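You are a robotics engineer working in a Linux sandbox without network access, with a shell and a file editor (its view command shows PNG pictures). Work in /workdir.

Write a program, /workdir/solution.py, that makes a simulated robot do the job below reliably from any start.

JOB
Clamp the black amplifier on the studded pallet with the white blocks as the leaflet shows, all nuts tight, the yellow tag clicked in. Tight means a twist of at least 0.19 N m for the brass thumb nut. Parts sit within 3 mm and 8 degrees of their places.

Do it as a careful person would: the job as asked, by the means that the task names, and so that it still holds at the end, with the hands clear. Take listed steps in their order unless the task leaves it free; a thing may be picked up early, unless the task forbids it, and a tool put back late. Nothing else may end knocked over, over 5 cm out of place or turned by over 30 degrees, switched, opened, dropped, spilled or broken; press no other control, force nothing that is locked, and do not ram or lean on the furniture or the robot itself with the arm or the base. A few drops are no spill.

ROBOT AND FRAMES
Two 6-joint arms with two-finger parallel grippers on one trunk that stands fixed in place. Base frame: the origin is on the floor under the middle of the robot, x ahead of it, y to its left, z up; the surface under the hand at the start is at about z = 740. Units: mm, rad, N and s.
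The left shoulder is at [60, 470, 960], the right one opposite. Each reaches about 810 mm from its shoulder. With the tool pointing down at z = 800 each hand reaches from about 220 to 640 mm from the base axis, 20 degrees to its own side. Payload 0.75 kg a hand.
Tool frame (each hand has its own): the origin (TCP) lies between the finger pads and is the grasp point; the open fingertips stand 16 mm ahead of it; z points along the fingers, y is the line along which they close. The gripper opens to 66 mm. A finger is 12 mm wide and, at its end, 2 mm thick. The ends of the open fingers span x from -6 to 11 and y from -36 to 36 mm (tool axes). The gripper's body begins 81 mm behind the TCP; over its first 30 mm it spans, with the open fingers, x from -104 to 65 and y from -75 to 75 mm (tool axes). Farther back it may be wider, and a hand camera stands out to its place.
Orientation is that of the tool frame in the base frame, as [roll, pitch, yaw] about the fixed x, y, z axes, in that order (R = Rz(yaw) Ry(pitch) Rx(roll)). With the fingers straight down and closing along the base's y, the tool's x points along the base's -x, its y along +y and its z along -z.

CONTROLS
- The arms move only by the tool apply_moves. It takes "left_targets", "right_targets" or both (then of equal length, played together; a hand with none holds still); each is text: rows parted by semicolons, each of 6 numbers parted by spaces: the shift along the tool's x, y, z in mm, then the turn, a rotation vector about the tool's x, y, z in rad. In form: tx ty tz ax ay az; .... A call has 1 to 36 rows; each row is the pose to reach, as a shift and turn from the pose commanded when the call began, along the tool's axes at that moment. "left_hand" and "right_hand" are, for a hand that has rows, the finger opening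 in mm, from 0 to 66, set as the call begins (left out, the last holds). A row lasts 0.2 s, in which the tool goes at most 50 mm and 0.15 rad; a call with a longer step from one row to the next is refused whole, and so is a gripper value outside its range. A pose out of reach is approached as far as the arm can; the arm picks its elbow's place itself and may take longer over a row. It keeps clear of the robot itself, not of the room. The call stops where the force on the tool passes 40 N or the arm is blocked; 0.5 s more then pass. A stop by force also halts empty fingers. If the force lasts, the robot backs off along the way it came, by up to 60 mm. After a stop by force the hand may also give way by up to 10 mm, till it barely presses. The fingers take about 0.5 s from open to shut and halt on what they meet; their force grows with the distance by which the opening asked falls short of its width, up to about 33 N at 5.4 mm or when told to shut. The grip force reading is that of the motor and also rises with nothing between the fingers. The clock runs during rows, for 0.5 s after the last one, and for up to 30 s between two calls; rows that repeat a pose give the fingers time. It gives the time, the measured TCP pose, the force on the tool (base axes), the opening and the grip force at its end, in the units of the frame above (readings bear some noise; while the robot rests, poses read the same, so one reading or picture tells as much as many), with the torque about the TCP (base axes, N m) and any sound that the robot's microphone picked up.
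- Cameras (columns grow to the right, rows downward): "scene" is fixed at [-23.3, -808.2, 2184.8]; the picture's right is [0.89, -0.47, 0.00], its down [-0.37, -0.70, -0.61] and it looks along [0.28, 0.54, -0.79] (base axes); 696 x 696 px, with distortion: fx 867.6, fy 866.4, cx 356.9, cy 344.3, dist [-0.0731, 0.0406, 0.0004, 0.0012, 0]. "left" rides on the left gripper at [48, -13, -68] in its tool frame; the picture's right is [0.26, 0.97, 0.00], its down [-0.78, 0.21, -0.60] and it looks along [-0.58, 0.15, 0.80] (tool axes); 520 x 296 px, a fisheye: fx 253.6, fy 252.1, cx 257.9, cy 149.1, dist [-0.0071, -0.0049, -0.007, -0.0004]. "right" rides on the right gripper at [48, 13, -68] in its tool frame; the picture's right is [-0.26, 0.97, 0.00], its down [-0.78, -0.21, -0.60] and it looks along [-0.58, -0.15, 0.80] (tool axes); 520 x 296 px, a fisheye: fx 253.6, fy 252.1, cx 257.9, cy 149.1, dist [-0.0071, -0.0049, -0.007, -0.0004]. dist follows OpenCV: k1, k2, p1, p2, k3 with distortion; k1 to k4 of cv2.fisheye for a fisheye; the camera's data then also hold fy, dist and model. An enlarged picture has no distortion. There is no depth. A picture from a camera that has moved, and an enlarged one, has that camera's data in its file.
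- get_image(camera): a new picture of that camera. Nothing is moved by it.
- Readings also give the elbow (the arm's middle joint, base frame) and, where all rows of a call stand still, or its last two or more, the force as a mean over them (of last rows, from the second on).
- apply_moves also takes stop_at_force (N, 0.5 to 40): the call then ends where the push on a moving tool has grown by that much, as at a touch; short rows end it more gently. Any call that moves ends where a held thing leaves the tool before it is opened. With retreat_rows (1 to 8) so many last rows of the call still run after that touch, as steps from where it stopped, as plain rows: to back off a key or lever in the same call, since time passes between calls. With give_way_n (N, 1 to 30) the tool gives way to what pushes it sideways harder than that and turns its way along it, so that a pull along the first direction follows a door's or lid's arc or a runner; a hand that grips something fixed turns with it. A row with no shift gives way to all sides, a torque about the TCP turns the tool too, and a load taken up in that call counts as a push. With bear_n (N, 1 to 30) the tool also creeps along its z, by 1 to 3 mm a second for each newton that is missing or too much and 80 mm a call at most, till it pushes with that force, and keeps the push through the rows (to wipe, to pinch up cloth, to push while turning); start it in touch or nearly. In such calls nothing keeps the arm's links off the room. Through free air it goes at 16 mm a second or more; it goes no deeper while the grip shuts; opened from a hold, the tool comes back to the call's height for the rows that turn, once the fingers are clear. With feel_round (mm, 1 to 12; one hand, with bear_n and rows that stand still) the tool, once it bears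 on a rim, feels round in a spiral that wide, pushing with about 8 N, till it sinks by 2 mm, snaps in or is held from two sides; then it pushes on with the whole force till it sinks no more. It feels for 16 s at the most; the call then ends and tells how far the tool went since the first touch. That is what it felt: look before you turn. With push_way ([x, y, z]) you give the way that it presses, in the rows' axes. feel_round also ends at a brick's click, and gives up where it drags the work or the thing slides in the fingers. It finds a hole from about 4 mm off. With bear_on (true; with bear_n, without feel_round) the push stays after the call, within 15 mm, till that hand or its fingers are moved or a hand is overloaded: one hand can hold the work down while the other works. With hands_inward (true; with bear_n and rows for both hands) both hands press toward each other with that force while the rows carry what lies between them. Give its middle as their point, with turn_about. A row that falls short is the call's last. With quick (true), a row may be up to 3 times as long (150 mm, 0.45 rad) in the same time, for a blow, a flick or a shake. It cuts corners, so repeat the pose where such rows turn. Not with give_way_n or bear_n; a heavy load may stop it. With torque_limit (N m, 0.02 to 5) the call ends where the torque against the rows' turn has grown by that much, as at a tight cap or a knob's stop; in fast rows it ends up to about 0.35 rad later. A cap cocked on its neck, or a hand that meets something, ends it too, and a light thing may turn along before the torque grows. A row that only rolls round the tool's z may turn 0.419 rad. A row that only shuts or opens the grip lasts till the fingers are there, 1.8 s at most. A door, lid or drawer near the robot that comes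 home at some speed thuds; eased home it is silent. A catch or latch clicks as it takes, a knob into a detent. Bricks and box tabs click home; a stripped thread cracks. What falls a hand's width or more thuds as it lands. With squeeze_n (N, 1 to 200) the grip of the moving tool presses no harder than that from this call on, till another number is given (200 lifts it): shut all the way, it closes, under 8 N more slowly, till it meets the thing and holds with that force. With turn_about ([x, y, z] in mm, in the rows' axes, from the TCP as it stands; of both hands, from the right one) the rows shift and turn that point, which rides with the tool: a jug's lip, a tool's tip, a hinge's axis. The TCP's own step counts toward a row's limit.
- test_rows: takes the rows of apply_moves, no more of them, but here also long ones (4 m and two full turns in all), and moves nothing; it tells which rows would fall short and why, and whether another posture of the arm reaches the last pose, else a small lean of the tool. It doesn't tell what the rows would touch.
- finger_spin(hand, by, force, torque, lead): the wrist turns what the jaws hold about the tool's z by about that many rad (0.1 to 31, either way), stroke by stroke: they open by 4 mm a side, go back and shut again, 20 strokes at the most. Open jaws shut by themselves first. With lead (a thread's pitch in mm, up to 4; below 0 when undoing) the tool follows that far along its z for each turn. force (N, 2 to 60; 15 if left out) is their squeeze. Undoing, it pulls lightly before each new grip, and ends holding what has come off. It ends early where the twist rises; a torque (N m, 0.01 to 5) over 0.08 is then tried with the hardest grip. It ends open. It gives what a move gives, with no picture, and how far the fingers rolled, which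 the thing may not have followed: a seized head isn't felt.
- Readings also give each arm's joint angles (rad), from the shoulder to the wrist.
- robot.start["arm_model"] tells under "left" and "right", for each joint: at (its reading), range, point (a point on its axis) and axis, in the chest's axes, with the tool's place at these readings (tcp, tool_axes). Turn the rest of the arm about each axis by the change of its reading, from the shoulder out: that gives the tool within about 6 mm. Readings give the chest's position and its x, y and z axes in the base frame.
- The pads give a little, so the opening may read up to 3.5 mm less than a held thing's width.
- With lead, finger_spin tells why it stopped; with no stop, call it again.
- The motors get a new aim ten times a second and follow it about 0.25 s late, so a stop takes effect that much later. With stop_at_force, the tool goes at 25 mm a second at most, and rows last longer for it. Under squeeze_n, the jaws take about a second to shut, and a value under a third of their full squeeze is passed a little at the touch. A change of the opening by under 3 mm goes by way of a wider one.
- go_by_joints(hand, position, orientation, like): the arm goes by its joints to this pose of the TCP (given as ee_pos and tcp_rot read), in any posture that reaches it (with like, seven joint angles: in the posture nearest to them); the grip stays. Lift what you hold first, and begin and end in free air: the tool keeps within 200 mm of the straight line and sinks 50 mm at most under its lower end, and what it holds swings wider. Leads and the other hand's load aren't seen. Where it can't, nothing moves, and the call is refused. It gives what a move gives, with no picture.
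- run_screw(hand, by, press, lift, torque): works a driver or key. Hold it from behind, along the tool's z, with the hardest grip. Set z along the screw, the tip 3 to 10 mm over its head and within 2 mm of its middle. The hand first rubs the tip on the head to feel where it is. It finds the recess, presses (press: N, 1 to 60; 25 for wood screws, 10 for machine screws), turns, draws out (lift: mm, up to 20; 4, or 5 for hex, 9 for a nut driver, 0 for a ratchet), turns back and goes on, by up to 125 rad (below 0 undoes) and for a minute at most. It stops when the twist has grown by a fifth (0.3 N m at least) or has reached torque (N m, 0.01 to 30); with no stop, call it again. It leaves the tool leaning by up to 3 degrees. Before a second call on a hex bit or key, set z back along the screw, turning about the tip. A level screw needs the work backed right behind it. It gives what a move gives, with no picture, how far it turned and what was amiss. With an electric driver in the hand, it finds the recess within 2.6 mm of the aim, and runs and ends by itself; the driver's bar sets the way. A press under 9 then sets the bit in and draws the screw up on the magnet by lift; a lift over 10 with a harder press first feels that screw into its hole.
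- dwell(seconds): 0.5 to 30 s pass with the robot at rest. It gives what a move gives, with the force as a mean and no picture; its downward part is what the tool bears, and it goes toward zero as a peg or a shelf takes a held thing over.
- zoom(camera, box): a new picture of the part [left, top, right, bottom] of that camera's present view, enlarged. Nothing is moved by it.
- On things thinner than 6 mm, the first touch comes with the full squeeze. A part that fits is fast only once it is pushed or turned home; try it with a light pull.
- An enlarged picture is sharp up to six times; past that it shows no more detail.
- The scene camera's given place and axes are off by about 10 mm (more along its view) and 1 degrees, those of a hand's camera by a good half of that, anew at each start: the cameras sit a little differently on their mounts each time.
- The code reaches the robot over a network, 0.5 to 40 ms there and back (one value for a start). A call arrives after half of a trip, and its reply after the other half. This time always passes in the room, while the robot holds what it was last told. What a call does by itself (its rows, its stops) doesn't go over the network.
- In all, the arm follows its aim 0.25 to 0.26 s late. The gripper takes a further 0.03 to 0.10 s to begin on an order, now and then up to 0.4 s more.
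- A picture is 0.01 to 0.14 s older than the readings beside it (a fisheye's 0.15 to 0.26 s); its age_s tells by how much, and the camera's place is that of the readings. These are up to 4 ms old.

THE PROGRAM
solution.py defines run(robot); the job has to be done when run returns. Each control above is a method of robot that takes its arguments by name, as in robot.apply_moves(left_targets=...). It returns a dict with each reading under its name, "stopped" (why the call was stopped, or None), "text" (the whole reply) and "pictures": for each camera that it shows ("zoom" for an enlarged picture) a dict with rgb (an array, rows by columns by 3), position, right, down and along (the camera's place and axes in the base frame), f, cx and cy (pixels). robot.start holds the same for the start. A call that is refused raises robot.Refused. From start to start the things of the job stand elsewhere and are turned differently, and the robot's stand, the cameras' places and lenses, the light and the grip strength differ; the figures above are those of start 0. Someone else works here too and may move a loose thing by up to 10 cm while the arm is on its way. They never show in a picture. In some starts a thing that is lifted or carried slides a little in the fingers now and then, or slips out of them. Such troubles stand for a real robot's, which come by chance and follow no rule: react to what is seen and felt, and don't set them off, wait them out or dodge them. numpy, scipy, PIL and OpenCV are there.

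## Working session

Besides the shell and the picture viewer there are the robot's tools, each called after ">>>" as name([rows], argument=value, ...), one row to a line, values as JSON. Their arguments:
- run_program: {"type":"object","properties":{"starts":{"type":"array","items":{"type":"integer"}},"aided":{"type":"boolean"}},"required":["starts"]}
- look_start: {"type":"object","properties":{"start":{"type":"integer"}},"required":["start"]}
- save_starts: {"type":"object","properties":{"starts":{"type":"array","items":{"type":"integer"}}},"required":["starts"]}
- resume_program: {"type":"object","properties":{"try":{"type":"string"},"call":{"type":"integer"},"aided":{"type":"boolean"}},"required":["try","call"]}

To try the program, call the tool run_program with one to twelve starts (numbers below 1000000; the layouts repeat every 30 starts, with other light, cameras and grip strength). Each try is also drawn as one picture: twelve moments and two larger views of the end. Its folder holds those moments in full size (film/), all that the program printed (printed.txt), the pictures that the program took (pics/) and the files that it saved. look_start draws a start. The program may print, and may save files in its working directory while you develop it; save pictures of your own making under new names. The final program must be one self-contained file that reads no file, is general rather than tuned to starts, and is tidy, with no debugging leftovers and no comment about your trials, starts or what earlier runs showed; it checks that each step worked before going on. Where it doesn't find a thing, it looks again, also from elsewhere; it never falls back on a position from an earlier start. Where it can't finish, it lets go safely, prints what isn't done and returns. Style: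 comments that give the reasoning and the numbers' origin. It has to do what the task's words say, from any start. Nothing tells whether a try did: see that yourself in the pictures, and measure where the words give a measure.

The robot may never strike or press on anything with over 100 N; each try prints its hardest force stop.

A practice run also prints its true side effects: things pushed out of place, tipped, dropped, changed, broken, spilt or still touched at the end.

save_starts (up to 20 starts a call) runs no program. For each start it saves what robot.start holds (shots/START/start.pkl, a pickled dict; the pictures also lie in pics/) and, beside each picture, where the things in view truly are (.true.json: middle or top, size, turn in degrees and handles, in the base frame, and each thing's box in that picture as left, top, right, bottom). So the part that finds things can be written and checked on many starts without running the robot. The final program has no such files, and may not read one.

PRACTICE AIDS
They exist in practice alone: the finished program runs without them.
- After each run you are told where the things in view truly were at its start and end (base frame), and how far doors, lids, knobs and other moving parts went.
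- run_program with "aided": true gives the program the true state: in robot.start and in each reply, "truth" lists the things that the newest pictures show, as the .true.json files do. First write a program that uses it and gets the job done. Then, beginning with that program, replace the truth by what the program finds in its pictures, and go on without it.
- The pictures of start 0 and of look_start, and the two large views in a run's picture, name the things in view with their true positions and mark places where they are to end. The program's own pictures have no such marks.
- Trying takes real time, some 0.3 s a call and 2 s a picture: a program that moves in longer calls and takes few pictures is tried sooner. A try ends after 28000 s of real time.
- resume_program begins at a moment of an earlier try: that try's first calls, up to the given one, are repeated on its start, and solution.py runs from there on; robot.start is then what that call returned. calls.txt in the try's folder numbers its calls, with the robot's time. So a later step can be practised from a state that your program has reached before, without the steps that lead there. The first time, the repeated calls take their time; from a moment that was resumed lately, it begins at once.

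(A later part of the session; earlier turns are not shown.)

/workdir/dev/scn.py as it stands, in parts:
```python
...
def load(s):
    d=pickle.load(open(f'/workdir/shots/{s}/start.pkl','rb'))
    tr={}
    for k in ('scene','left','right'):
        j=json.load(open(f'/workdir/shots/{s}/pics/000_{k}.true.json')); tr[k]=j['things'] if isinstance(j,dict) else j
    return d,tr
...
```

```bash
cd /workdir; cat src/70_handling.py
```

```text
# ---------------------------------------------------------------------------
# Looking and handling. Each step is checked; one that fails raises Trouble.
# ---------------------------------------------------------------------------

# Where a hand looks over the table from, clear of the shelf: distance from the shoulder,
# heading inwards, further turn and lean (degrees). The open fingers hide part of each view.
LOOKOUTS = [(300, 55, 10, 0), (280, 45, -10, 15), (190, 25, -15, 18), (190, 25, -10, -12)]
NUT_GRIP = 36.3         # the TCP above a nut's underside: the fingertips then cover its head
NUT_WIDTH = 24.5
NUT_OPENING = 35        # the fingers then pass the amplifier as they turn back
STROKE = 2.6            # the wrist turns a nut from this far back to this far on
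# The twist that is read holds the wrist's friction and some noise. A nut is tightened to FIRM;
# should the fingers slip before that, it is enough to pass the 0.19 N m asked for in two strokes.
FRICTION = 0.07
TIGHT, FIRM = 0.19 + FRICTION + 0.04, 0.19 + FRICTION + 0.12


def lookout(arm, radius, heading, turn=0, lean=0, height=110):
    heading *= -arm.side * DEG
    return pointing(arm.shoulder + rot_z(heading) @ (radius, 0, height), heading - arm.side * turn * DEG, lean * DEG)


def parking(arm):
    return lookout(arm, 180, 20, height=50)


def over_nut(arm, T, roll, height):
    return pointing(T[:3, 3] + height * UP, arm.heading(T[:3, 3]), 0, roll)


def apart(A, B):
    """How far two poses of a part are apart, in mm at 30 mm from its middle."""
    step = step_of(inv(A) @ B)
    return norm(step[:3]) + 30 * norm(step[3:])


class Hands:
    def __init__(self, room):
        self.room, self.arms = room, room.arms

    def travel(self, arm, goal, opening=None):
        """Go there through free air; only one hand is over the table at a time."""
        for other in self.arms:
            if other is not arm:
                self.park(other)
        self.move(arm, goal, opening)

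    def move(self, arm, goal, opening):
        arm.set_aim()
        arm.go(*route(self.room, arm, goal, opening or round(arm.opening)), opening=opening, rest=4)

    def park(self, arm):
        if norm(arm.miss(parking(arm))[:3]) > 30:
            self.move(arm, parking(arm), None if arm.load else OPEN)

    # -- Looking ------------------------------------------------------------

    def see_load(self, arm, picture):
        """Measure how the load lies in the fingers: it can slide, and swing between the pads."""
        shape, pads, best = arm.load.kind.shape, pose((PAD, 0, FINGER_TIP - 4)), None
        for scale, swing in ((1, 0), (3, 0), (2, -15), (2, 15), (2, -30), (2, 30), (2, -45), (2, 45)):
            hold = pads @ pose(rotation=rot_y(swing * DEG)) @ inv(pads) @ arm.hold
            doubt = carried(inv(hold), spread((2 * scale, 1, 2 * scale), (1.5, 3 * scale, 2)))
            fit = fit_in_room(picture, shape, arm.tool() @ hold, doubt)
            is_held = shape.distance((inv(fit.T) @ arm.tool() @ pads)[:3, 3]) < 5
            if best is None or (fit.share > best.share + 0.06 and fit.merit > best.merit
                                and is_held and (fit.sure or swing == 0)):
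                best = fit
            if best.share > 0.82:
                break
        log("note", "load", round(best.share, 2), (step_of(arm.tool() @ arm.hold) * 0 + step_of(inv(arm.hold) @ inv(arm.tool()) @ best.T) / [1, 1, 1, DEG, DEG, DEG]).round().astype(int).tolist())
        if best.good:
            arm.hold = inv(arm.tool()) @ best.T
            picture.open[painted(picture, silhouette(picture, arm.load.kind.points, best.T), 3)] = 0
        return best.good

    def see_pallet(self, picture):
        """The pallet's pose as this very picture has it, so that the arm's errors cancel."""
        room, parts = self.room, self.room.things()[1:]
        # A calibrated camera has the pallet's height right to 0.5 mm, and its tilt to 0.1 degrees.
        for doubt in (spread((2, 2, 0.8), (0.15, 0.15, 0.7)), spread((9, 9, 1), (0.2, 0.2, 3.5))):
            fit = fit_in_room(picture, PALLET, room.pallet, doubt, parts)
            # Where it juts out over the white floor, its edges needn't be seen.
            if fit.good or (fit.matched > 25 and
                            fit_in_room(picture, PALLET, fit.T, spread(0.1, 0.1), parts + [room.brink]).share > 0.7):
                room.set_pallet(fit.T)
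                return fit.T
        room.pallet_lost = True
        raise Trouble("the pallet isn't where it was")

    def see_parts(self, arm, picture):
        """Bring the loose parts in view up to date; gives the poses of those near the hand."""
        room, seen = self.room, {}
        forget_missing(room, picture)
        for patch in strange_patches(room, picture):
            if patch.is_whole and norm(patch.place - picture.pose[:3, 3]) < 300:
                room.add(identify(room, picture, patch))
        for part in room.loose():
            if norm(part.middle() - arm.tool()[:3, 3]) < 110 + part.kind.radius:
                fit = refit(room, picture, part)
                if fit.good:
                    seen[part] = room.laid(part.kind, fit.T, on_ground=False)
                    part.T = room.laid(part.kind, fit.T)
        return seen

    def scan(self, arm):
        """Look for parts from where the hand is; each strange patch is enlarged to tell what it is."""
        room, picture = self.room, arm.look()
        if room.pallet_lost:
            fit = find_pallet(picture)
            if fit is None:
                return
            room.set_pallet(picture.pose @ fit.T)
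        forget_missing(room, picture)
        for patch in strange_patches(room, picture):
            room.glimpses.append(patch)
            middle, half = middle_of(patch.outline), max(44, 0.8 * np.ptp(patch.outline, axis=0).max())
            is_near = norm(patch.place - picture.pose[:3, 3]) < (720 if patch.place[1] * arm.side > -60 else 350)
            is_new = not any(cv2.pointPolygonTest(silhouette(picture, part.kind.points, part.T), middle, False) > 0
                             for part in room.loose())
            if patch.is_whole and is_near and is_new and room.missing():
                box = np.clip([middle - half, middle + half], 0, picture.size - 1)
                close = arm.look(box.astype(int).ravel().tolist())
                for kind in STEPS:                          # one kind after the other: a label isn't a block
                    for other in strange_patches(room, close):
                        if other.kind is kind and other.is_whole:
                            room.add(identify(room, close, other))

    def view_of(self, point, distance, roll):
        """The arm and the pose, if there are any, that show a point just ahead of the open fingers."""
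        # The camera stands 48 mm beside and 68 mm behind the TCP; the point is 26 degrees off the tool's z.
        stand = pose(((distance + 68) * np.tan(26 * DEG) - 48, 0, -distance))
        views = [(arm, pointing(point, arm.heading(point), lean, roll) @ stand)
                 for arm, lean in itertools.product(self.arms, (-0.25, 0, 0.3, 0.6))]
        return sorted(((arm, T) for arm, T in views
                       if arm.reaches(T) and self.room.arm_gap(arm, T, hand_balls(OPEN)) > 6),
                      key=lambda view: view[0].strain(view[1]))[:1]

    def search_views(self):
        """Where a thing was last seen, the table from afar, whatever was glimpsed, then all of it closely."""
        room = self.room
        for roll in (0, 2.4) * (room.lost_at is not None):
            yield from self.view_of((*room.lost_at[:2], room.table), 170, roll)
        for arm, view in itertools.product(self.arms, LOOKOUTS):
            yield arm, lookout(arm, *view)
        for roll in (0, 1.6, -1.6):
            for place in room.unexplained()[:4]:
                yield from self.view_of(place, 120, roll)
        for roll in (1.4, -1.4):
            yield from self.view_of(room.pallet[:3, 3], 170, roll)
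        for y, x in itertools.product(np.linspace(room.right + 90, room.left - 90, 5), (room.front + 100, 580)):
            yield from self.view_of((x, y, room.table), 190, 0)

    def search(self):
        """Look about till nothing is missing."""
        room = self.room
        room.glimpses = []
        for arm, T in self.search_views():
            if not room.pallet_lost and not room.missing():
                break
            self.travel(arm, T, OPEN)
            self.scan(arm)
        room.lost_at = None

    # -- Taking and putting down ----------------------------------------------

    def close_on(self, arm, T, width, slant=0):
        arm.go(backed(T, 1), step=6)
        arm.settle(T, tries=3)
        arm.grip(0)
        if not width - 3.5 < arm.opening < width + slant + 1.5:     # the pads give by up to 3.5 mm
            raise Trouble(f"the {arm.name} fingers closed to {arm.opening} mm instead of {width}")

    def pick(self, move):
        """Take the part; gives False if it lies so differently that the plan must be made anew."""
        arm, part, planned = move.arm, move.part, move.part.T
        self.travel(arm, arm.nearest(backed(planned @ move.grasp, 55)), move.openings[0])
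        for last in (False, True):
            T = self.see_parts(arm, arm.look()).get(part)
            if T is None:
                self.room.lose(part)
                raise Trouble(f"a {part.kind.name} isn't where it was")
            gap = self.room.arm_gap(arm, part.T @ move.grasp, hand_balls(move.openings[0]))
            if apart(planned, T) > 12 or not arm.reaches(T @ move.grasp) or gap < min(move.need, 1) - 0.5:
                return False
            if not last:
                arm.go(arm.nearest(backed(T @ move.grasp, 24)), step=10, rest=3)
                arm.settle(arm.nearest(backed(T @ move.grasp, 24)), 1.5, 2)
        self.close_on(arm, T @ move.grasp, move.width, move.slant)
        self.room.drop(part)
        if move.slant and arm.opening < move.width + 0.3 * move.slant:     # the jaws have turned it square
            T = T @ flat(0, 0, 0, wrap(4 * np.arctan2(move.grasp[1, 1], move.grasp[0, 1])) / 4)
        arm.load, arm.hold, arm.taken_at = part, inv(arm.tool()) @ T, arm.tool()
        arm.go(arm.nearest(lifted(arm.tool(), max(25, part.kind.entry + 6))), step=8)
        arm.sounds.clear()
        return True

    def push(self, push):
        """Push a part, and look for it anew."""
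        arm, part, planned = push.arm, push.part, push.part.T
        self.travel(arm, backed(push.start, 55), 30)
        T = self.see_parts(arm, arm.look()).get(part)
        if T is not None and apart(planned, T) > 5:
            return
        self.room.lose(part)
        if T is not None:
            start = shifted(push.start, apply(T, part.kind.middle) - apply(planned, part.kind.middle))
            arm.grip(0)
            arm.go(start, step=8)
            arm.settle(start, 1.2, 2)
            arm.go(shifted(start, push.shift), step=4, rest=2)
            arm.go(shifted(start, 0.8 * push.shift), arm.nearest(backed(shifted(start, 0.8 * push.shift), 50)), step=8)

    def let_go(self, arm, opening):
        """Open and draw back along the fingers; the load stays where it is."""
        part = arm.load
        arm.relax()
        arm.grip(opening)
        if part:
            part.T, arm.load = self.room.laid(part.kind, arm.tool() @ arm.hold), None
            self.room.add(part)
        arm.go(backed(arm.tool(), 20), step=8, rest=0)
        arm.go(arm.nearest(backed(arm.tool(), 30)), step=15, rest=4)

    def hover(self, arm, target, height):
        T = arm.nearest(lifted(target @ inv(arm.hold), height))
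        if not arm.reaches(T):
            raise Trouble(f"the {arm.load.kind.name} lies too badly in the fingers")
        self.travel(arm, T)

    def put_down(self, arm, target, opening):
        self.hover(arm, target, 25)
        picture = arm.look()
        self.see_load(arm, picture)
        self.see_parts(arm, picture)
        for shift in (0 * UP, *(mm * turn[:3, 0] for mm in (6, 12) for turn in TURNS[::3]), 4 * UP, 8 * UP):
            goal = shifted(target, shift) @ inv(arm.hold)
            load = as_balls(apply(lifted(goal, 3) @ arm.hold, arm.load.kind.points))
            if (arm.reaches(goal) and self.room.gap(load) > 0
                    and self.room.arm_gap(arm, lifted(goal, 2), hand_balls(opening)) > 0):
                break
        else:
            raise Trouble(f"there is no room to put the {arm.load.kind.name} down")
        arm.go(lifted(goal, 4), step=6)
        arm.settle(lifted(goal, 4), 1.2, 2)
        arm.go(lifted(goal, -2), step=2, rest=2)            # a little too low, so that it surely stands
        arm.load.stops.append(apply(target, arm.load.kind.middle))
        self.let_go(arm, opening)
        self.see_parts(arm, arm.look())

    def set_aside(self, arm):
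        """Put the load down as it lies in the fingers, upright if that can be done."""
        room, part = self.room, arm.load
        spots = room.free_spots(part)
        spots = spots[np.argsort(norm(spots - arm.tool()[:3, 3], axis=1))[:40]]
        targets = (np.array(lying_at(part.kind, part.kind.stances, spots))[:, None] @ part.kind.spins).reshape(-1, 4, 4)
        on_pallet = np.array([room.ground(T[:3, 3]) > room.table for T in targets])
        cost = (arm.strain(targets @ inv(arm.hold)) + 0.003 * norm(targets[:, :3, 3] - arm.tool()[:3, 3], axis=1)
                + 2 * REGRASP * (targets[:, 2, 2] < 0.99) + 0.5 * on_pallet)
        for target in targets[np.argsort(cost)[:min(400, np.isfinite(cost).sum())]]:
            opening = room.roomy_opening(arm, target @ inv(arm.hold), round(arm.opening) + 2, part, target, 0)
            if opening:
                return self.put_down(arm, target, opening)
        self.put_back(arm)

    def put_back(self, arm):
        """The last resort: let go of the load where it was taken, and look for it anew."""
        part = arm.load
        self.travel(arm, arm.nearest(lifted(arm.taken_at, 25)))
        arm.go(lifted(arm.taken_at, 1), step=4)
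        self.let_go(arm, min(arm.opening + 12, OPEN))
        self.room.lose(part)

    # -- Fitting --------------------------------------------------------------

    def lower(self, arm, goal, kind):
        """Bring the load down onto its seat; tells whether it got there."""
        def height():
            return -arm.miss(goal)[2]

        def feel():
            arm.play([arm.aim] * 3, bear_n=8, feel_round=3, push_way=(-arm.tool()[2, :3]).tolist())

        # The tag's chamfer need only be in the ring's: it is pushed home after it is let go.
        inside = kind.entry - (1.4 if kind is TAG else 2.5)
        arm.go(lifted(goal, kind.entry + 3), step=4)
        arm.settle(lifted(goal, kind.entry + 3), 0.6)
        arm.go(lifted(goal, kind.entry - 7), step=2, rest=2)
        log("lower", kind.name, "entry", height(), arm.miss(goal))
        if height() > inside:
            arm.press(6)
            log("lower", kind.name, "pressed", height(), arm.miss(goal))
        if height() > inside:
            feel()
            log("lower", kind.name, "felt", height(), arm.miss(goal))
        if height() > inside or kind is TAG:
            return height() < inside
        if height() > 1:
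            arm.go(lifted(goal, -3), step=4, rest=2)
            log("lower", kind.name, "home", height(), arm.miss(goal))
        if height() > 4 and kind is BLOCK:
            self.clear_flange(arm, goal)
            log("lower", kind.name, "cam", height(), arm.miss(goal))
        if height() > 4:
            feel()
            log("lower", kind.name, "felt home", height(), arm.miss(goal))
        if height() > 2:
            arm.press(6)
            log("lower", kind.name, "pressed home", height(), arm.miss(goal))
        return height() < 3.5

    def clear_flange(self, arm, goal):
        """The amplifier has 1 mm of play to either side, and a block passes its flange by
        only 0.5 mm. Turned by 12.5 degrees each way on its stud, the block's lip pushes
        the amplifier back to the middle; then the block is rocked down past the flange."""
        stud = goal @ arm.hold @ flat(0, BLOCK_HOLE, 0)
        path = [(0, 14), (6, 14), (10, 14), (12.5, 14), (0, 14), (-6, 14), (-10, 14), (-12.5, 14),
                (-3, 13), (-3, 7), (0, 6), (2.5, 6), (0, -3)]
        arm.go(*(stud @ flat(0, 0, height, turn * DEG) @ inv(stud) @ goal for turn, height in path), step=4, rest=2)

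    def fit(self, arm, target, opening):
        """Put the load on its place; load and pallet are measured in one picture."""
        room, part, kind = self.room, arm.load, arm.load.kind
        place = inv(room.pallet) @ target
        self.hover(arm, target, kind.entry + 13)
        for _ in range(4):
            picture = arm.look()
            if not self.see_load(arm, picture):
                break
            goal = self.see_pallet(picture) @ place @ inv(arm.hold)
            if not arm.reaches(goal) or room.arm_gap(arm, lifted(goal, 1.5), hand_balls(opening)) < -1.5:
                break
            above = arm.nearest(lifted(goal, kind.entry + 13))
            if norm(arm.miss(above)[:2]) < 8 and norm(arm.miss(above)[3:]) < 0.08:
                if self.lower(arm, goal, kind) or kind is TAG and self.snapped():
                    self.let_go(arm, opening)
                    part.place = place
                    if kind is TAG and not self.snapped():
                        self.push_in(arm, apply(goal @ arm.hold, TAG_TOP * UP), opening)
                    return self.check_fitted(arm, part)
                arm.go(lifted(arm.tool(), kind.entry + 13 + arm.miss(goal)[2]), step=5)
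                arm.set_aim()
            arm.go(above, step=8, rest=4)
        raise Trouble(f"the {kind.name} doesn't go into its place")

    def check_fitted(self, arm, part):
        """Look whether the part sits as it should, from other sides too if need be."""
        room = self.room
        for other, T in [(arm, None)] + [view for roll in (1.4, -1.4, 0)
                                         for view in self.view_of(part.middle(), 75, roll)]:
            if T is not None:
                self.travel(other, T, OPEN)
            picture = other.look()
            seat = self.see_pallet(picture) @ part.place
            fit = fit_in_room(picture, part.kind.shape, seat, spread((1, 1, 1.5), (1.5, 1.5, 3)), room.things(part))
            log("fitted", part.kind.name, step_of(inv(seat) @ fit.T), fit.share)
            if fit.good and sits(part.kind, seat, fit.T):
                return
        room.lose(part)
        raise Trouble(f"a {part.kind.name} doesn't sit right")

    # -- Making fast ------------------------------------------------------------

    def snapped(self):
        """A catch snaps as it takes and pops as it lets go, so the latest sound tells."""
        return self.arms[0].sounds[-1:] in (["snap"], ["click"])

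    def push_in(self, arm, top, opening):
        """Press the tag down with the shut fingers, harder and harder; it snaps at 5 to 7 N.
        Pressed while it is held, or off its middle, it might jam and take the pallet along."""
        R = arm.tool()[:3, :3]
        T = pose(top, R) @ pose((-PAD + np.clip(40 * R[2, 0], -4, 4), 0, -FINGER_TIP))      # their lower edge
        arm.set_aim()
        arm.grip(0)
        for force in (7, 11, 16, 22):
            if not self.snapped():
                arm.go(lifted(T, 7), step=8)
                arm.settle(lifted(T, 7))
                arm.go(T, step=2)
                arm.press(force)
                log("note", "click", force, self.snapped(), arm.miss(T)[:3].round(1).tolist())
        self.let_go(arm, 0)
        arm.grip(opening)

    def check_tag(self, tag):
        """A tag that lies in its ring and hasn't snapped is taken out and fitted anew."""
        tag.done = self.snapped()
        if not tag.done:
            tag.place = None
            raise Trouble("the tag hasn't clicked in")

    def grip_nut(self, arm, nut, roll, height, ahead=0):
        """Take hold of a nut on its stud, with the TCP so high over its underside and so far behind its axis."""
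        arm.set_aim()
        arm.roll(roll, rest=3)
        picture = arm.look()
        T = self.see_pallet(picture) @ nut.place
        fit = fit_in_room(picture, NUT.shape, T, spread((0.7, 0.7, 0.7), 0.3), self.room.things(nut))
        log("note", "nut", round(fit.share, 2), (inv(T) @ fit.T)[:3, 3].round(1).tolist())
        T = over_nut(arm, fit.T if fit.good else T, roll, height) @ pose((-ahead, 0, 0))
        self.close_on(arm, T, NUT_WIDTH - 1, 1)

    def run_down(self, arm, nut):
        """One long stroke of the wrist on a nut that still turns freely."""
        self.grip_nut(arm, nut, -STROKE, NUT_GRIP)
        # Fingers that slip round a seated nut work their way off it, so the stroke ends by torque.
        speed = 0.4 if nut.place[2, 3] > BLOCK_TOP + 1.6 else 0.25
        stopped = arm.roll(STROKE, speed, torque_limit=0.08)["stopped"]
        sunk = (arm.q[5] + STROKE) / (2 * np.pi)            # the thread's pitch is 1 mm
        nut.place = lifted(nut.place, -min(sunk, nut.place[2, 3] - BLOCK_TOP))
        nut.seated = bool(stopped) or nut.place[2, 3] < BLOCK_TOP + 0.1
        log("stroke", nut.place[2, 3], nut.seated, arm.twist, arm.q[5], arm.opening, arm.reply["stopped"])
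        arm.relax()
        arm.grip(NUT_OPENING)

    def wrench(self, arm, nut):
        """One short stroke on a seated nut, in steps of 4 degrees (0.04 N m); gives the greatest twist.

        The fingertips may slip at 0.22 N m, so the nut is taken deep in the jaws, where they
        hold twice that. They then have room only while they close along the amplifier's side.
        """
        along = wrap(2 * (arm.heading(nut.T[:3, 3]) - yaw_of(self.room.pallet)) + np.pi) / 2
        self.grip_nut(arm, nut, along - 0.4, NUT_GRIP - 14.5, 2)
        twist = 0
        for _ in range(12):
            arm.roll(arm.aim[5] + 0.07, rest=0)
            twist = max(twist, arm.twist)
            log("wrench", arm.twist, arm.aim[5] - arm.q[5], arm.q[5])
            if twist >= FIRM:
                break
        log("stroke", nut.place[2, 3], nut.seated, arm.twist, arm.q[5], arm.opening, None)
        arm.relax()
        arm.grip(NUT_OPENING)
        arm.go(lifted(arm.tool(), 20), step=8, rest=3)
        return twist

    def tighten(self, nut):
        arm = min(self.arms, key=lambda arm: arm.radius(nut.middle()))
        self.travel(arm, over_nut(arm, nut.T, -STROKE, NUT_GRIP + 25), NUT_OPENING)
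        twists = []
        for _ in range(16):                                 # 7 turns take 9 strokes
            if not nut.seated:
                self.run_down(arm, nut)
                continue
            twists.append(self.wrench(arm, nut))
            nut.seated = twists[-1] > FRICTION + 0.1
            nut.done = twists[-1] >= FIRM or sum(twist > TIGHT for twist in twists) > 1
            if nut.done:
                return arm.go(arm.nearest(lifted(arm.tool(), 25)), step=15)
        raise Trouble("a nut doesn't get tight")

    # -- The pallet -----------------------------------------------------------

    def drag(self, shift, yaw):
        """Slide the pallet by a shift: by the amplifier once that is clamped, else by the
        free stud that turns it most nearly to the given yaw."""
        room = self.room

        def pulled(handle, by):
            return dragged(room.pallet[:3, 3], PALLET.extent, handle.T[:3, 3], by) @ room.pallet

        studs = [Part(STUD, room.pallet @ flat(*place[:2, 3], 0)) for place in room.free_places(NUT)]
        studs.sort(key=lambda stud: abs(wrap(yaw_of(pulled(stud, shift)) - yaw))
                   + 0.001 * min(arm.radius(stud.T[:3, 3]) for arm in self.arms))
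        is_clamped = sum(nut.done for nut in room.fitted(NUT)) >= 2
        for handle in (room.fitted(AMPLIFIER) if is_clamped else []) + studs:
            kind, place = handle.kind, inv(room.pallet) @ handle.T
            cost = strains(room, kind, np.array([handle.T, shifted(handle.T, 1.3 * shift)])).sum(1)
            for a, s, g in sorted(np.argwhere(np.isfinite(cost)), key=lambda index: cost[tuple(index)]):
                arm, grasp = self.arms[a], kind.spins[s] @ kind.grasps[g]
                opening = room.roomy_opening(arm, handle.T @ grasp, kind.widths[g], handle, handle.T, 2)
                end = shifted(handle.T @ grasp, 1.3 * shift)
                if opening and room.arm_gap(arm, end, GRIPPER) > 0:
                    self.travel(arm, arm.nearest(backed(handle.T @ grasp, 45)), opening)
                    T = self.see_pallet(arm.look()) @ place @ grasp
                    arm.go(arm.nearest(backed(T, 24)), step=10)
                    self.close_on(arm, T, kind.widths[g])
                    start = arm.tool()
                    # The soft arm trails by about 12 mm under the pallet's friction.
                    arm.go(shifted(start, shift * (1 + 12 / norm(shift))), step=5, rest=3)
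                    room.set_pallet(pulled(handle, -arm.miss(start)[:3]))
                    self.let_go(arm, opening)
                    self.see_pallet(arm.look())
                    return
        raise Trouble("the pallet can't be got hold of")
```

```bash
cd /workdir; cat src/80_job.py src/30_arm.py
```

```text
# ---------------------------------------------------------------------------
# The job.
# ---------------------------------------------------------------------------

# A nut is turned by an upright hand, which reaches 599 mm from its shoulder and is
# steady to about this far. The pallet is drawn nearer for the work if need be.
STEADY_REACH = 582.0
AT_HOME = 30.0          # the pallet is slid back to within this much: 50 mm are allowed
MOST_STEPS = 150        # the job takes 20 to 35 steps if nothing goes wrong
MOST_TROUBLES = 8       # with no headway between them


class Job:
    def __init__(self, robot):
        sounds = []
        self.arms = [Arm(robot, "left", sounds), Arm(robot, "right", sounds)]
        self.room = Room(self.arms)
        self.hands = Hands(self.room)
        self.home = None                # where the pallet stood
        self.failed = []                # the moves that went wrong
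        self.move = None                # the move in hand

    def prepare(self):
        """Find the pallet, calibrate on it, and map the furniture."""
        room, views = self.room, []
        for arm in self.arms:           # straight back first: the shelf may be beside a hand
            arm.set_aim()
            arm.go(shifted(arm.tool(), (min(0, 230 - arm.tool()[0, 3]), 0, 0)), parking(arm), opening=OPEN)
        for arm in self.arms:
            for view in LOOKOUTS:
                arm.go(lookout(arm, *view), rest=4)
                picture = arm.look()
                picture.green = arm.green = table_colour(picture) if arm.green is None else arm.green
                views.append((arm, arm.q, picture))
            arm.go(parking(arm))
        found = ((picture, find_pallet(picture)) for first in range(len(LOOKOUTS))
                 for _, _, picture in views[first::len(LOOKOUTS)])
        picture, fit = next(((picture, fit) for picture, fit in found if fit), (None, None))
        if fit is None:
            raise Trouble("the pallet isn't found")
        rough = picture.pose @ fit.T
        calibration = Calibration(self.arms, flat(*rough[:2, 3], TABLE + PLATE, yaw_of(rough)))
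        for arm in self.arms:
            arm.go(lookout(arm, *LOOKOUTS[0]))
            views_taken = calibration.tour(arm)
            arm.go(lookout(arm, *LOOKOUTS[0]), parking(arm))
            if views_taken < 6:
                raise Trouble(f"the {arm.name} camera doesn't make out the pallet")
        log("cal", calibration.x, (calibration.residuals(calibration.x) ** 2).sum(), len(calibration.views))
        room.table = calibration.x[26] - PLATE
        room.set_pallet(flat(*calibration.x[24:]))
        for arm, q, picture in views:
            picture.pose = arm.tool(q) @ arm.eye()
        map_furniture(room, [picture for _, _, picture in views])
        self.home = room.pallet
        self.hands.search()
        return True

    def reach(self, pallet):
        """How far the worst stud is from the nearer shoulder."""
        return max(min(arm.radius(apply(pallet, (x, y, 0))) for arm in self.arms) for x, y in STUDS)

    def in_the_way(self, shift):
        """The loose parts that the pallet would come near; it sways by some 10 mm when it is pulled."""
        found = []
        for part in self.room.loose():
            points = apply(part.T, part.kind.points) * (1, 1, 0) + (self.room.table + 5) * UP
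            if min(PALLET.distance(apply(inv(shifted(self.room.pallet, s * shift)), points)).min()
                   for s in np.linspace(0.3, 1.1, 5)) < 12:
                found.append(part)
        return found

    def working_shift(self):
        """The pallet's least troublesome shift that brings all studs well within reach,
        but no nearer to the robot's body than a hand has room for."""
        options = []
        for y in range(-150, 151, 10):
            for x in range(0, -250, -5):
                shift = np.array([x, y, 0.0])
                pallet = shifted(self.room.pallet, shift)
                if self.reach(pallet) < STEADY_REACH - 10:
                    cost = norm(shift) + 40 * len(self.in_the_way(shift)) + 3 * max(0, 355 - pallet[0, 3])
                    options.append((cost, shift))
                    break
        return min(options, key=lambda option: option[0])[1]

    def slide_pallet(self, shift):
        """One step towards shifting the pallet: put a part out of its way, or pull it a bit."""
        room = self.room
        for part in self.in_the_way(shift):
            path = [(PALLET, shifted(room.pallet, s * shift)) for s in (0.4, 0.8, 1.2)]
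            spots = room.free_spots(part, path)
            spots = spots[np.argsort(norm(spots - part.middle(), axis=1))[:16]]
            return self.carry([part], lying_at(part.kind, part.kind.stances[:1], spots), False)
        self.hands.drag(shift / np.ceil(norm(shift) / 50), yaw_of(self.home))

    def carry(self, parts, goals, are_places):
        """One move of one of the parts towards one of the goals."""
        def barred(arm, part, grasp):
            return any(arm is move.arm and part is move.part and apart(grasp, move.grasp) < 10 for move in self.failed)

        move = self.move = plan(self.room, parts, goals, barred)
        if move is None:
            push = helpful_push(self.room, parts, goals)
            if push:
                log("note", "push", push.part.kind.name, push.arm.name, push.shift.round(), push.start[:3, 3].round())
                return self.hands.push(push)
            for part in parts:
                self.room.lose(part)
            raise Trouble(f"no way is found to move a {parts[0].kind.name}")
        log("move", move.part.kind.name, move.arm.name, move.part.T, move.grasp, move.target, move.is_last, move.openings)
        if self.hands.pick(move):
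            if move.is_last and are_places:
                self.hands.fit(move.arm, move.target, move.openings[1])
            else:
                self.hands.put_down(move.arm, move.target, move.openings[1])

    def step(self):
        """Do the next thing that the leaflet asks for; gives False when nothing is left."""
        room, hands = self.room, self.hands
        slack = next((part for part in room.fitted() if not part.done), None)
        kind = slack.kind if slack else next((kind for kind in STEPS if room.free_places(kind)), None)
        holder = next((arm for arm in self.arms if arm.load), None)
        if holder:
            hands.set_aside(holder)
        elif room.pallet_lost or room.lost_at is not None:
            hands.search()
            if room.pallet_lost:
                raise Trouble("the pallet isn't found")
        elif kind and not slack and not room.loose(kind):
            hands.search()
            if room.free_places(kind) and not room.loose(kind):
                raise Trouble(f"no {kind.name} is found")
        elif kind not in (TAG, None) and self.reach(room.pallet) > STEADY_REACH + 8 * bool(room.fitted()):
            self.slide_pallet(self.working_shift())
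        elif slack:
            (hands.tighten if kind is NUT else hands.check_tag)(slack)
        elif kind:
            self.carry(room.loose(kind), [room.pallet @ place for place in room.free_places(kind)], True)
        elif norm(self.home[:2, 3] - room.pallet[:2, 3]) > AT_HOME:
            shift = self.home[:3, 3] - room.pallet[:3, 3]
            self.slide_pallet(shift * (1 - 12 / norm(shift)))
        else:
            return False
        return True

    def recover(self):
        """After a step has gone wrong: note what has slipped away, and free the empty hands."""
        if self.move:
            self.failed.append(self.move)
        for arm in self.arms * (self.home is not None):
            if arm.load and arm.grip(0) and arm.opening < arm.load.kind.widths.min() - 4:
                log("note", "lost", arm.load.kind.name, arm.tool()[:3, 3].round())
                arm.load, self.room.lost_at = None, arm.tool()[:3, 3]
            here, behind = (self.room.arm_gap(arm, backed(arm.tool(), back), hand_balls(round(arm.opening)))
                            for back in (0, 50))
            if arm.load is None and here < min(behind, 30):
                self.hands.let_go(arm, np.clip(arm.opening + 14, NUT_OPENING, OPEN))

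    def attempt(self, action, *arguments):
        """Do something; gives None if it goes wrong, else whether there is more to do."""
        try:
            return bool(action(*arguments))
        # The last three may come of a degenerate patch or fit; a new look clears that up.
        except (Trouble, self.arms[0].robot.Refused, ValueError, ArithmeticError, cv2.error) as trouble:
            print("Trouble:", trouble)
            log("trouble", str(trouble))
            return None

    def left_to_do(self):
        room = self.room
        if self.home is None:
            return ["the whole job"]
        return ([f"fitting a {kind.name}" for kind in STEPS for _ in room.free_places(kind)]
                + [f"making a {part.kind.name} fast" for part in room.fitted() if not part.done]
                + ["sliding the pallet back"] * int(norm(self.home[:2, 3] - room.pallet[:2, 3]) > AT_HOME))

    def run(self):
        troubles = collections.Counter()                    # by how much was left to do
        for _ in range(MOST_STEPS):
            self.move = None
            if self.home is not None: log("step", self.arms[0].reply["clock"], self.arms[1].reply["clock"], snapshot(self))
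            if max(arm.reply["clock"] for arm in self.arms) > 4000: break
            more = self.attempt(self.prepare if self.home is None else self.step)
            if more is None:
                troubles[tuple(self.left_to_do())] += 1
                self.attempt(self.recover)
            if more is False or MOST_TROUBLES in troubles.values():
                break
        for arm in self.arms * (self.home is not None):
            for unload in (self.hands.set_aside, self.hands.put_back):
                if arm.load:
                    self.attempt(unload, arm)
            self.attempt(self.hands.park, arm)
        print("Not done: " + ", ".join(self.left_to_do()) if self.left_to_do() else "Done.")


def run(robot):
    Job(robot).run()
# ---------------------------------------------------------------------------
# An arm: its geometry, its hidden errors, and moving it in spite of friction.
# ---------------------------------------------------------------------------

# Link lengths and the elbow's offset angle, from robot.start["arm_model"].
UPPER_ARM, FOREARM, HAND, BEND = 305.86, 300.0, 199.75, 0.196
# The joints' ranges less a margin. The elbow is kept from stretching fully
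# and the wrist from lining up with the forearm, where control gets poor.
JOINT_LOW = np.array([-2.9, -1.7, BEND + 0.26, -2.0, 0.25, -2.9])
JOINT_HIGH = np.array([2.9, 1.19, 2.9, 2.0, 2.1, 2.9])
# How far each joint's aim must lead before friction lets it move (measured).
DEAD_BAND = np.array([5, 12, 7, 1, 1, 5]) * 1e-3
# The joints' stiffness in N mm per rad (measured by pressing on the pallet).
STIFFNESS = np.array([165, 165, 110, 16, 16, 15]) * 1e3


class Trouble(Exception):
    """A step didn't go as it should have."""


def forward(shoulder, q):
    base = rot_z(q[0])
    upper, fore = base @ rot_y(q[1] + BEND), base @ rot_y(q[1] + q[2])
    R = fore @ rot_z(q[3]) @ rot_y(q[4]) @ rot_z(q[5])
    return pose(shoulder + UPPER_ARM * upper[:, 2] + FOREARM * fore[:, 2] + HAND * R[:, 2], R)


def inverse(shoulder, T):
    """The elbow-up joints for one pose or many; out of reach, the elbow comes out straight."""
    x, y, z = np.moveaxis(T[..., :3, 3] - HAND * T[..., :3, 2] - shoulder, -1, 0)
    span, turn, slope = np.sqrt(x * x + y * y + z * z), np.arctan2(y, x), np.arctan2(np.hypot(x, y), z)
    near, far = (np.arccos(np.minimum(1, (a * a + span * span - b * b) / (2 * a * span)))
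                 for a, b in ((UPPER_ARM, FOREARM), (FOREARM, UPPER_ARM)))
    c, s, cp, sp = (v[..., None] for v in (np.cos(turn), np.sin(turn), np.cos(slope + far), np.sin(slope + far)))
    out, side, up = c * T[..., 0, :3] + s * T[..., 1, :3], c * T[..., 1, :3] - s * T[..., 0, :3], T[..., 2, :3]
    under, along = cp * out - sp * up, sp * out + cp * up               # the tool's axes, seen by the forearm
    return np.stack([turn, slope - near - BEND, near + far + BEND, np.arctan2(side[..., 2], under[..., 2]),
                     np.arccos(np.clip(along[..., 2], -1, 1)), np.arctan2(along[..., 1], -along[..., 0])], -1)


def pointing(position, heading, lean=0.0, roll=0.0):
    """A tool that points down, leans towards the heading, and is rolled about its own z."""
    return pose(position, rot_z(heading) @ rot_y(np.pi - lean) @ rot_z(roll))


class Arm:
    """Poses given to and by an arm are true ones: its known errors are taken out."""

    def __init__(self, robot, name, sounds):
        self.robot, self.name, self.sounds = robot, name, sounds        # both arms share the microphone
        self.side = 1 if name == "left" else -1
        self.shoulder = np.array([60.0, 470.0 * self.side, 960.0])
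        # Six joint offsets, then the step by which the camera is off its mount.
        self.errors = np.zeros(12)
        self.mount = pose((47.55, -12.6 * self.side, -67.6), Rotation.from_euler(
            "ZXZ", (-90 - 14.83 * self.side, 36.64, 180), degrees=True).as_matrix())
        self.mirror = np.array([-self.side, 1, 1, -self.side, 1, -self.side])
        self.read(robot.start)
        self.aim, self.aim_known = self.q.copy(), False
        self.green = None                                   # the table's colour in its camera
        self.load, self.hold = None, None                   # the part it holds, and its pose in the tool
        self.taken_at = None                                # where the tool took that part

    def read(self, reply):
        log("reply", setattr(self, "reply", reply))
        self.q = np.delete(reply[self.name + "_joint angles"], 2) * self.mirror
        self.opening = reply[self.name + "_gripper_width"]
        self.twist = reply[self.name + "_ft_torque"][2]
        return self.listen(reply)

    def listen(self, reply):
        self.sounds += re.findall("snap|click|pop", reply["text"])
        return reply

    def tool(self, q=None, errors=None):
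        errors = self.errors if errors is None else errors
        return forward(self.shoulder, (self.q if q is None else q) + errors[:6])

    def eye(self, errors=None):
        """The camera's pose in the tool's frame."""
        return self.mount @ motion((self.errors if errors is None else errors)[6:])

    def joints(self, T):
        return wrap(inverse(self.shoulder, T) - self.errors[:6])

    def strain(self, T):
        """How awkward tool poses are: 0 when easy, about 1 when poor, infinite out of reach."""
        q = self.joints(T)
        elbow = q[..., 2] + min(self.errors[2], 0)
        fits = (q > JOINT_LOW).all(-1) & (q < JOINT_HIGH).all(-1) & (elbow > JOINT_LOW[2])
        lean = np.arccos(np.clip(-T[..., 2, 2], -1, 1))
        stretch = 10 * np.maximum(0.75 - elbow, 0) ** 2 + 400 * np.maximum(q[..., 1] - 1.15, 0) ** 2
        return np.where(fits, (lean / 0.8) ** 2 + stretch + 0.3 * (q[..., 5] / 2.9) ** 4 + 0.1 * q[..., 3] ** 2, np.inf)

    def reaches(self, T):
        return np.isfinite(self.strain(T))

    def nearest(self, T):
        """T, drawn towards the shoulder as far as it takes to reach it."""
        inward = -rot_z(self.heading(T[:3, 3] - HAND * T[:3, 2]))[:, 0]
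        return next((shifted(T, d * inward) for d in range(0, 200, 2) if self.reaches(shifted(T, d * inward))), T)

    def heading(self, point):
        return np.arctan2(point[1] - self.shoulder[1], point[0] - self.shoulder[0])

    def radius(self, point):
        return norm(np.asarray(point)[:2] - self.shoulder[:2])

    def sag(self, q):
        """How far the soft joints hang below their aim (measured; it grows with the reach)."""
        radius = self.radius(forward(self.shoulder, q)[:3, 3])
        return np.array([0, 0.042, 0.016, 0, 0, 0]) * radius * 1e-3

    def play(self, aims, opening=None, **options):
        """Send rows that take the joints' aims through the given values."""
        for first in range(0, len(aims), 36):
            part = aims[first:first + 36]
            back = inv(forward(self.shoulder, self.aim))
            rows = [" ".join(f"{v:.5f}" for v in step_of(back @ forward(self.shoulder, q))) for q in part]
            arguments = {self.name + "_targets": ";".join(rows), **options}
            if opening is not None:
                arguments[self.name + "_hand"] = float(np.clip(opening, 0, OPEN))
            reply = self.read(self.robot.apply_moves(**arguments))
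            self.aim = part[-1]
            log("play", self.name, self.aim, self.q, options, {k: v for k, v in reply.items() if k not in ("pictures", "truth")})
            if reply["stopped"] or "bear_n" in options or "out of reach" in reply["text"]:
                self.lose_aim("torque_limit" in options)
                if reply["stopped"] and not options.keys() & {"bear_n", "torque_limit"}:
                    raise Trouble(f"the {self.name} arm was stopped: {reply['stopped']}")
                break
        return reply

    def lose_aim(self, leans):
        """The robot has changed its aim by itself: to where the joints are, so that the arm
        leans on what it holds, or, after a push, to where it barely presses."""
        self.aim, self.aim_known = self.q - (0 if leans else self.sag(self.q)), False

    def set_aim(self):
        """Rows are relative, so a lost aim is set anew, in free air, by an absolute move."""
        if not self.aim_known:
            T = forward(self.shoulder, self.aim)
            try:
                self.read(self.robot.go_by_joints(
                    hand=self.name, position=T[:3, 3].tolist(),
                    orientation=Rotation.from_matrix(T[:3, :3]).as_euler("xyz").tolist(),
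                    like=np.insert(self.aim * self.mirror, 2, 0).tolist()))
                self.aim_known = True
            except self.robot.Refused:
                pass

    def line(self, start, end, step):
        """Aims along a straight line; the joints lead the turn, so it keeps to their ranges."""
        a, b = forward(self.shoulder, start), forward(self.shoulder, end)
        turn = abs(end - start)
        count = int(max(norm(b[:3, 3] - a[:3, 3]) / step, turn[:5].max() / 0.1,
                        (turn[3:].sum() + turn[0] + abs((end - start)[1:3].sum())) / 0.115)) + 1
        aims = []
        for s in np.arange(1, count) / count:
            between = start + s * (end - start)
            T = pose(a[:3, 3] + s * (b[:3, 3] - a[:3, 3]), forward(self.shoulder, between)[:3, :3])
            q = inverse(self.shoulder, T)
            aims.append(q if q[2] > BEND + 0.1 and abs(q - between).max() < 1 else between)
        return aims + [end]

    def go(self, *poses, step=32.0, rest=1, **options):
        """Go through the poses. Each joint's aim leads it by what its friction takes."""
        path = [self.q]
        for T in poses:                                     # a corner is given twice, or it would be cut
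            path += path[1:][-1:] + self.line(path[-1], self.joints(T), step)
        lead = np.clip(self.aim + self.sag(self.q) - self.q, -0.8 * DEAD_BAND, 0.8 * DEAD_BAND)
        aims = []
        for before, q in zip(path, path[1:]):
            lead = np.clip(lead + 12 * (q - before), -0.8 * DEAD_BAND, 0.8 * DEAD_BAND)
            aims.append(q - self.sag(q) + lead)
        return self.play(self.line(self.aim, aims[0], 48) + aims[1:] + aims[-1:] * rest, **options)

    def miss(self, T):
        """How far the tool is from T, as a step in the base's axes."""
        now = self.tool()
        return np.r_[T[:3, 3] - now[:3, 3], Rotation.from_matrix(T[:3, :3] @ now[:3, :3].T).as_rotvec()]

    def settle(self, T, within=0.8, tries=4):
        """Come to T closely: each joint that is off gets an aim just past its dead band."""
        q = self.joints(T)
        for _ in range(tries):
            miss = self.miss(T)
            if norm(miss[:2]) < within and abs(miss[2]) < 2 * within and norm(miss[3:]) < 0.012:
                break
            off = q - self.q
            lead = q - self.sag(q) + 0.8 * DEAD_BAND * np.sign(off)
            further = self.aim + 0.7 * off
            aim = np.where(off > 0, np.maximum(lead, further), np.minimum(lead, further))
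            aim = np.where(abs(off) > np.array([0.6, 0.6, 0.8, 1.5, 1.5, 3]) * 1e-3, aim, self.aim)
            self.play(self.line(self.aim, aim, 30) + [aim] * 2)

    def relax(self):
        """Take the aim back to where the tool is, so that it won't jump when it is let go."""
        self.go(self.tool())

    def press(self, force):
        """Press down from where the tool is. Aiming lower would also push sideways, as the
        joints differ in stiffness, so each joint leads by what its own torque needs."""
        levers = [forward(self.shoulder, self.q + step)[2, 3] - forward(self.shoulder, self.q)[2, 3]
                  for step in 1e-5 * np.eye(6)]
        return self.play([self.q - self.sag(self.q) - force * np.array(levers) / 1e-5 / STIFFNESS] * 3)

    def roll(self, angle, step=0.4, rest=1, **options):
        """Turn the wrist's last joint alone to this angle."""
        angles = np.linspace(self.aim[5], angle, int(abs(angle - self.aim[5]) / step) + 2)[1:]
        return self.play([np.r_[self.aim[:5], a] for a in (*angles, *[angle] * rest)], **options)

    def grip(self, opening):
        return self.play([self.aim] * 4, opening)

    def look(self, box=None, masked=True):
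        """A picture, or an enlarged part of it, with the fingers masked out."""
        if box is None:
            reply = self.robot.get_image(camera=self.name)
        else:
            reply = self.robot.zoom(camera=self.name, box=box)
        data = self.listen(reply)["pictures"][self.name if box is None else "zoom"]
        picture = Picture(data, self.tool() @ self.eye(), self.green)
        log("look", self.name, self.q, self.errors, self.opening, data, self.green, reply.get("truth"))
        if masked:
            Fingers(self.opening).mask(picture, self.eye())
        return picture
```

```bash
cd /workdir; ls runs/031_start215/pics | wc -l; ls runs/031_start215/pics | tail -60 | tr '\n' ' '; echo; sed -n 225,330p runs/031_start215/calls.txt | cut -c1-150
```

```text
242
381_left.json 381_left.png 392_left.json 392_left.png 397_right.json 397_right.png 405_right.json 405_right.png 407_right.json 407_right.png 408_zoom.json 408_zoom.png 411_right.json 411_right.png 419_right.json 419_right.png 421_right.json 421_right.png 422_zoom.json 422_zoom.png 426_right.json 426_right.png 434_right.json 434_right.png 436_right.json 436_right.png 437_zoom.json 437_zoom.png 441_right.json 441_right.png 448_right.json 448_right.png 450_right.json 450_right.png 451_zoom.json 451_zoom.png 454_right.json 454_right.png 462_right.json 462_right.png 464_right.json 464_right.png 465_zoom.json 465_zoom.png 467_right.json 467_right.png 476_right.json 476_right.png 478_right.json 478_right.png 479_zoom.json 479_zoom.png 481_right.json 481_right.png 490_right.json 490_right.png 492_right.json 492_right.png 493_zoom.json 493_zoom.png 
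225 511.3 s apply_moves
226 511.3 s get_image
227 512.9 s apply_moves
228 514.1 s apply_moves
229 515.2 s apply_moves
230 516.4 s apply_moves
231 517.5 s apply_moves
232 519.4 s apply_moves
233 520.6 s apply_moves
234 537.3 s apply_moves
235 538.6 s apply_moves
236 539.4 s go_by_joints
237 541.0 s apply_moves
238 541.0 s get_image
239 542.4 s apply_moves
240 543.5 s apply_moves
241 545.5 s apply_moves
242 546.6 s apply_moves
243 556.2 s apply_moves
244 558.1 s apply_moves
245 565.9 s apply_moves
246 567.6 s apply_moves
247 568.6 s apply_moves
248 569.9 s apply_moves
249 571.0 s apply_moves
250 573.0 s apply_moves
251 573.0 s get_image
252 574.6 s go_by_joints
253 581.9 s apply_moves
254 581.9 s get_image
255 584.1 s apply_moves
256 584.1 s get_image
257 586.1 s apply_moves
258 587.3 s apply_moves
259 588.8 s apply_moves
260 590.6 s apply_moves
261 595.4 s apply_moves
262 595.4 s get_image
263 597.1 s apply_moves
264 599.1 s apply_moves
265 600.0 s apply_moves
266 601.6 s apply_moves
267 602.7 s apply_moves
268 604.6 s apply_moves
269 604.7 s get_image
270 611.8 s apply_moves
271 617.6 s apply_moves
272 617.6 s get_image
273 619.8 s apply_moves
274 621.0 s apply_moves
275 622.1 s apply_moves
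276 622.1 s get_image
277 623.9 s apply_moves
278 625.1 s apply_moves
279 626.2 s apply_moves
280 627.4 s apply_moves
281 628.9 s apply_moves
282 630.6 s apply_moves
283 637.4 s apply_moves
284 637.4 s get_image
285 639.2 s apply_moves
286 640.3 s apply_moves
287 641.5 s apply_moves
288 642.6 s apply_moves
289 643.8 s apply_moves
290 645.9 s apply_moves
291 647.0 s apply_moves
292 651.4 s apply_moves
293 652.7 s apply_moves
294 653.6 s apply_moves
295 656.0 s apply_moves
296 657.2 s apply_moves
297 658.9 s apply_moves
298 659.0 s get_image
299 660.5 s go_by_joints
300 668.2 s apply_moves
301 676.4 s apply_moves
302 678.3 s apply_moves
303 678.3 s get_image
304 680.5 s apply_moves
305 680.5 s get_image
306 682.6 s apply_moves
307 683.7 s apply_moves
308 684.9 s apply_moves
309 686.0 s apply_moves
310 687.5 s apply_moves
311 689.3 s apply_moves
312 695.7 s apply_moves
313 695.8 s get_image
314 697.5 s apply_moves
315 698.6 s apply_moves
316 699.8 s apply_moves
317 701.5 s apply_moves
318 702.5 s apply_moves
319 703.8 s apply_moves
320 704.9 s apply_moves
321 706.9 s apply_moves
322 706.9 s get_image
323 712.9 s apply_moves
324 718.8 s apply_moves
325 718.8 s get_image
326 721.0 s apply_moves
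327 722.2 s apply_moves
328 722.2 s get_image
329 724.1 s apply_moves
330 725.2 s apply_moves
```

View /workdir/runs/031_start215/film.png

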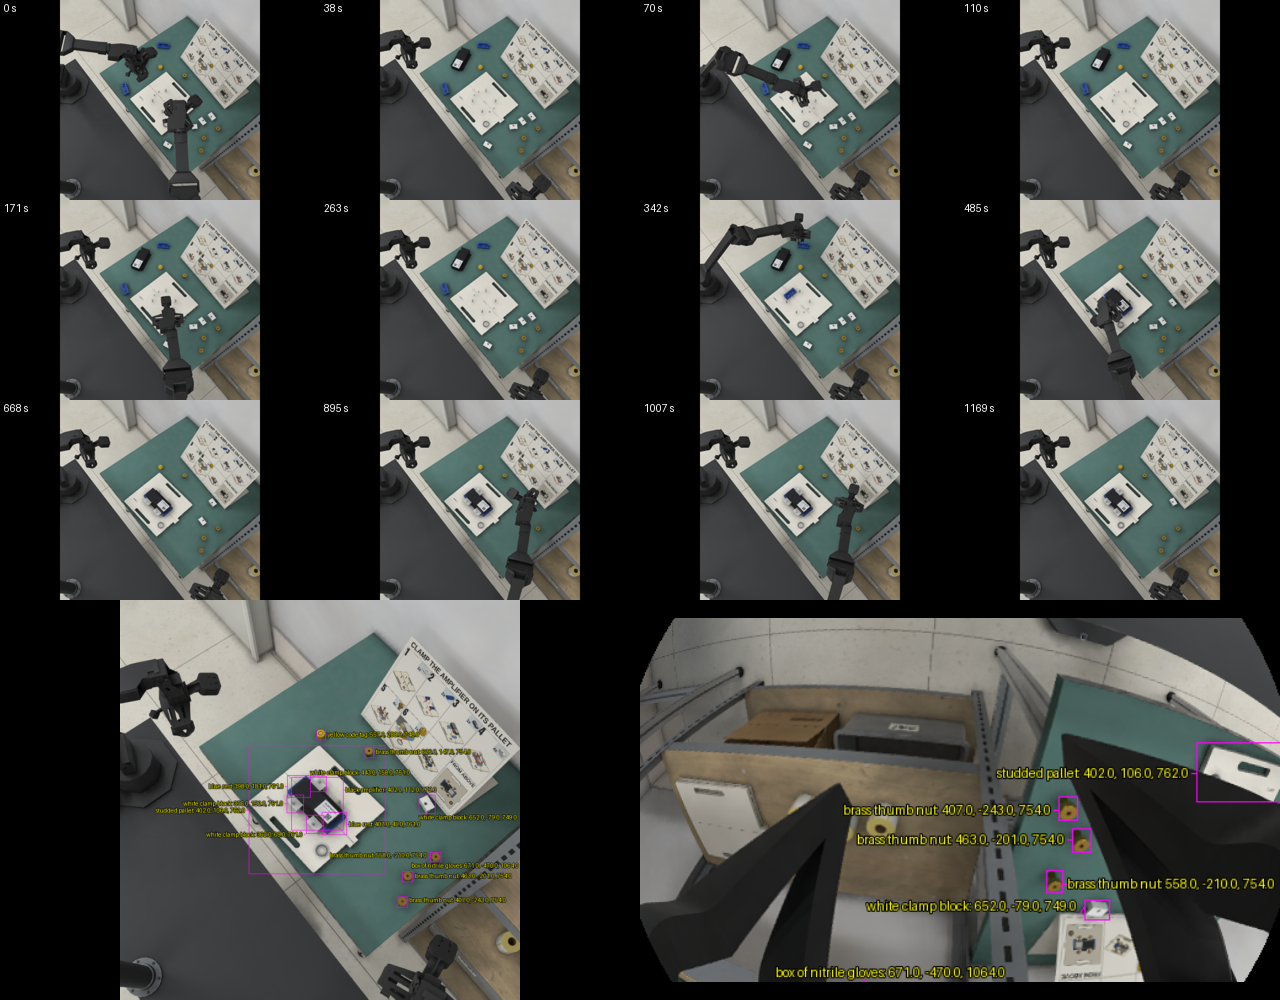

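```bash
cd /workdir; sed -n 345,442p runs/031_start215/calls.txt | cut -c1-150 | paste - - - | column -t; python - <<'E'
from PIL import Image
import json
n=['397_right','405_right','407_right','411_right','419_right','426_right']
W=Image.new('RGB',(1040*1,296*3))
for i,k in enumerate(n):
    W.paste(Image.open(f'runs/031_start215/pics/{k}.png'),((i%2)*520,(i//2)*296))
    d=json.load(open(f'runs/031_start215/pics/{k}.json')); print(k,d['position'],d['along'])
W.save('dev/a.png')
E
```

```text
397_right [582.2, -129.9, 859.4] [0.1338, 0.8105, -0.5703]
405_right [485.0, -169.8, 930.0] [0.7284, 0.3537, -0.5867]
407_right [552.8, -50.8, 993.6] [0.2019, -0.2131, -0.9559]
411_right [544.8, -44.8, 870.7] [0.6223, -0.2671, -0.7358]
419_right [486.2, -168.6, 930.6] [0.7322, 0.3498, -0.5845]
426_right [581.1, -130.7, 859.7] [0.1335, 0.8112, -0.5694]bash: column: command not found
```

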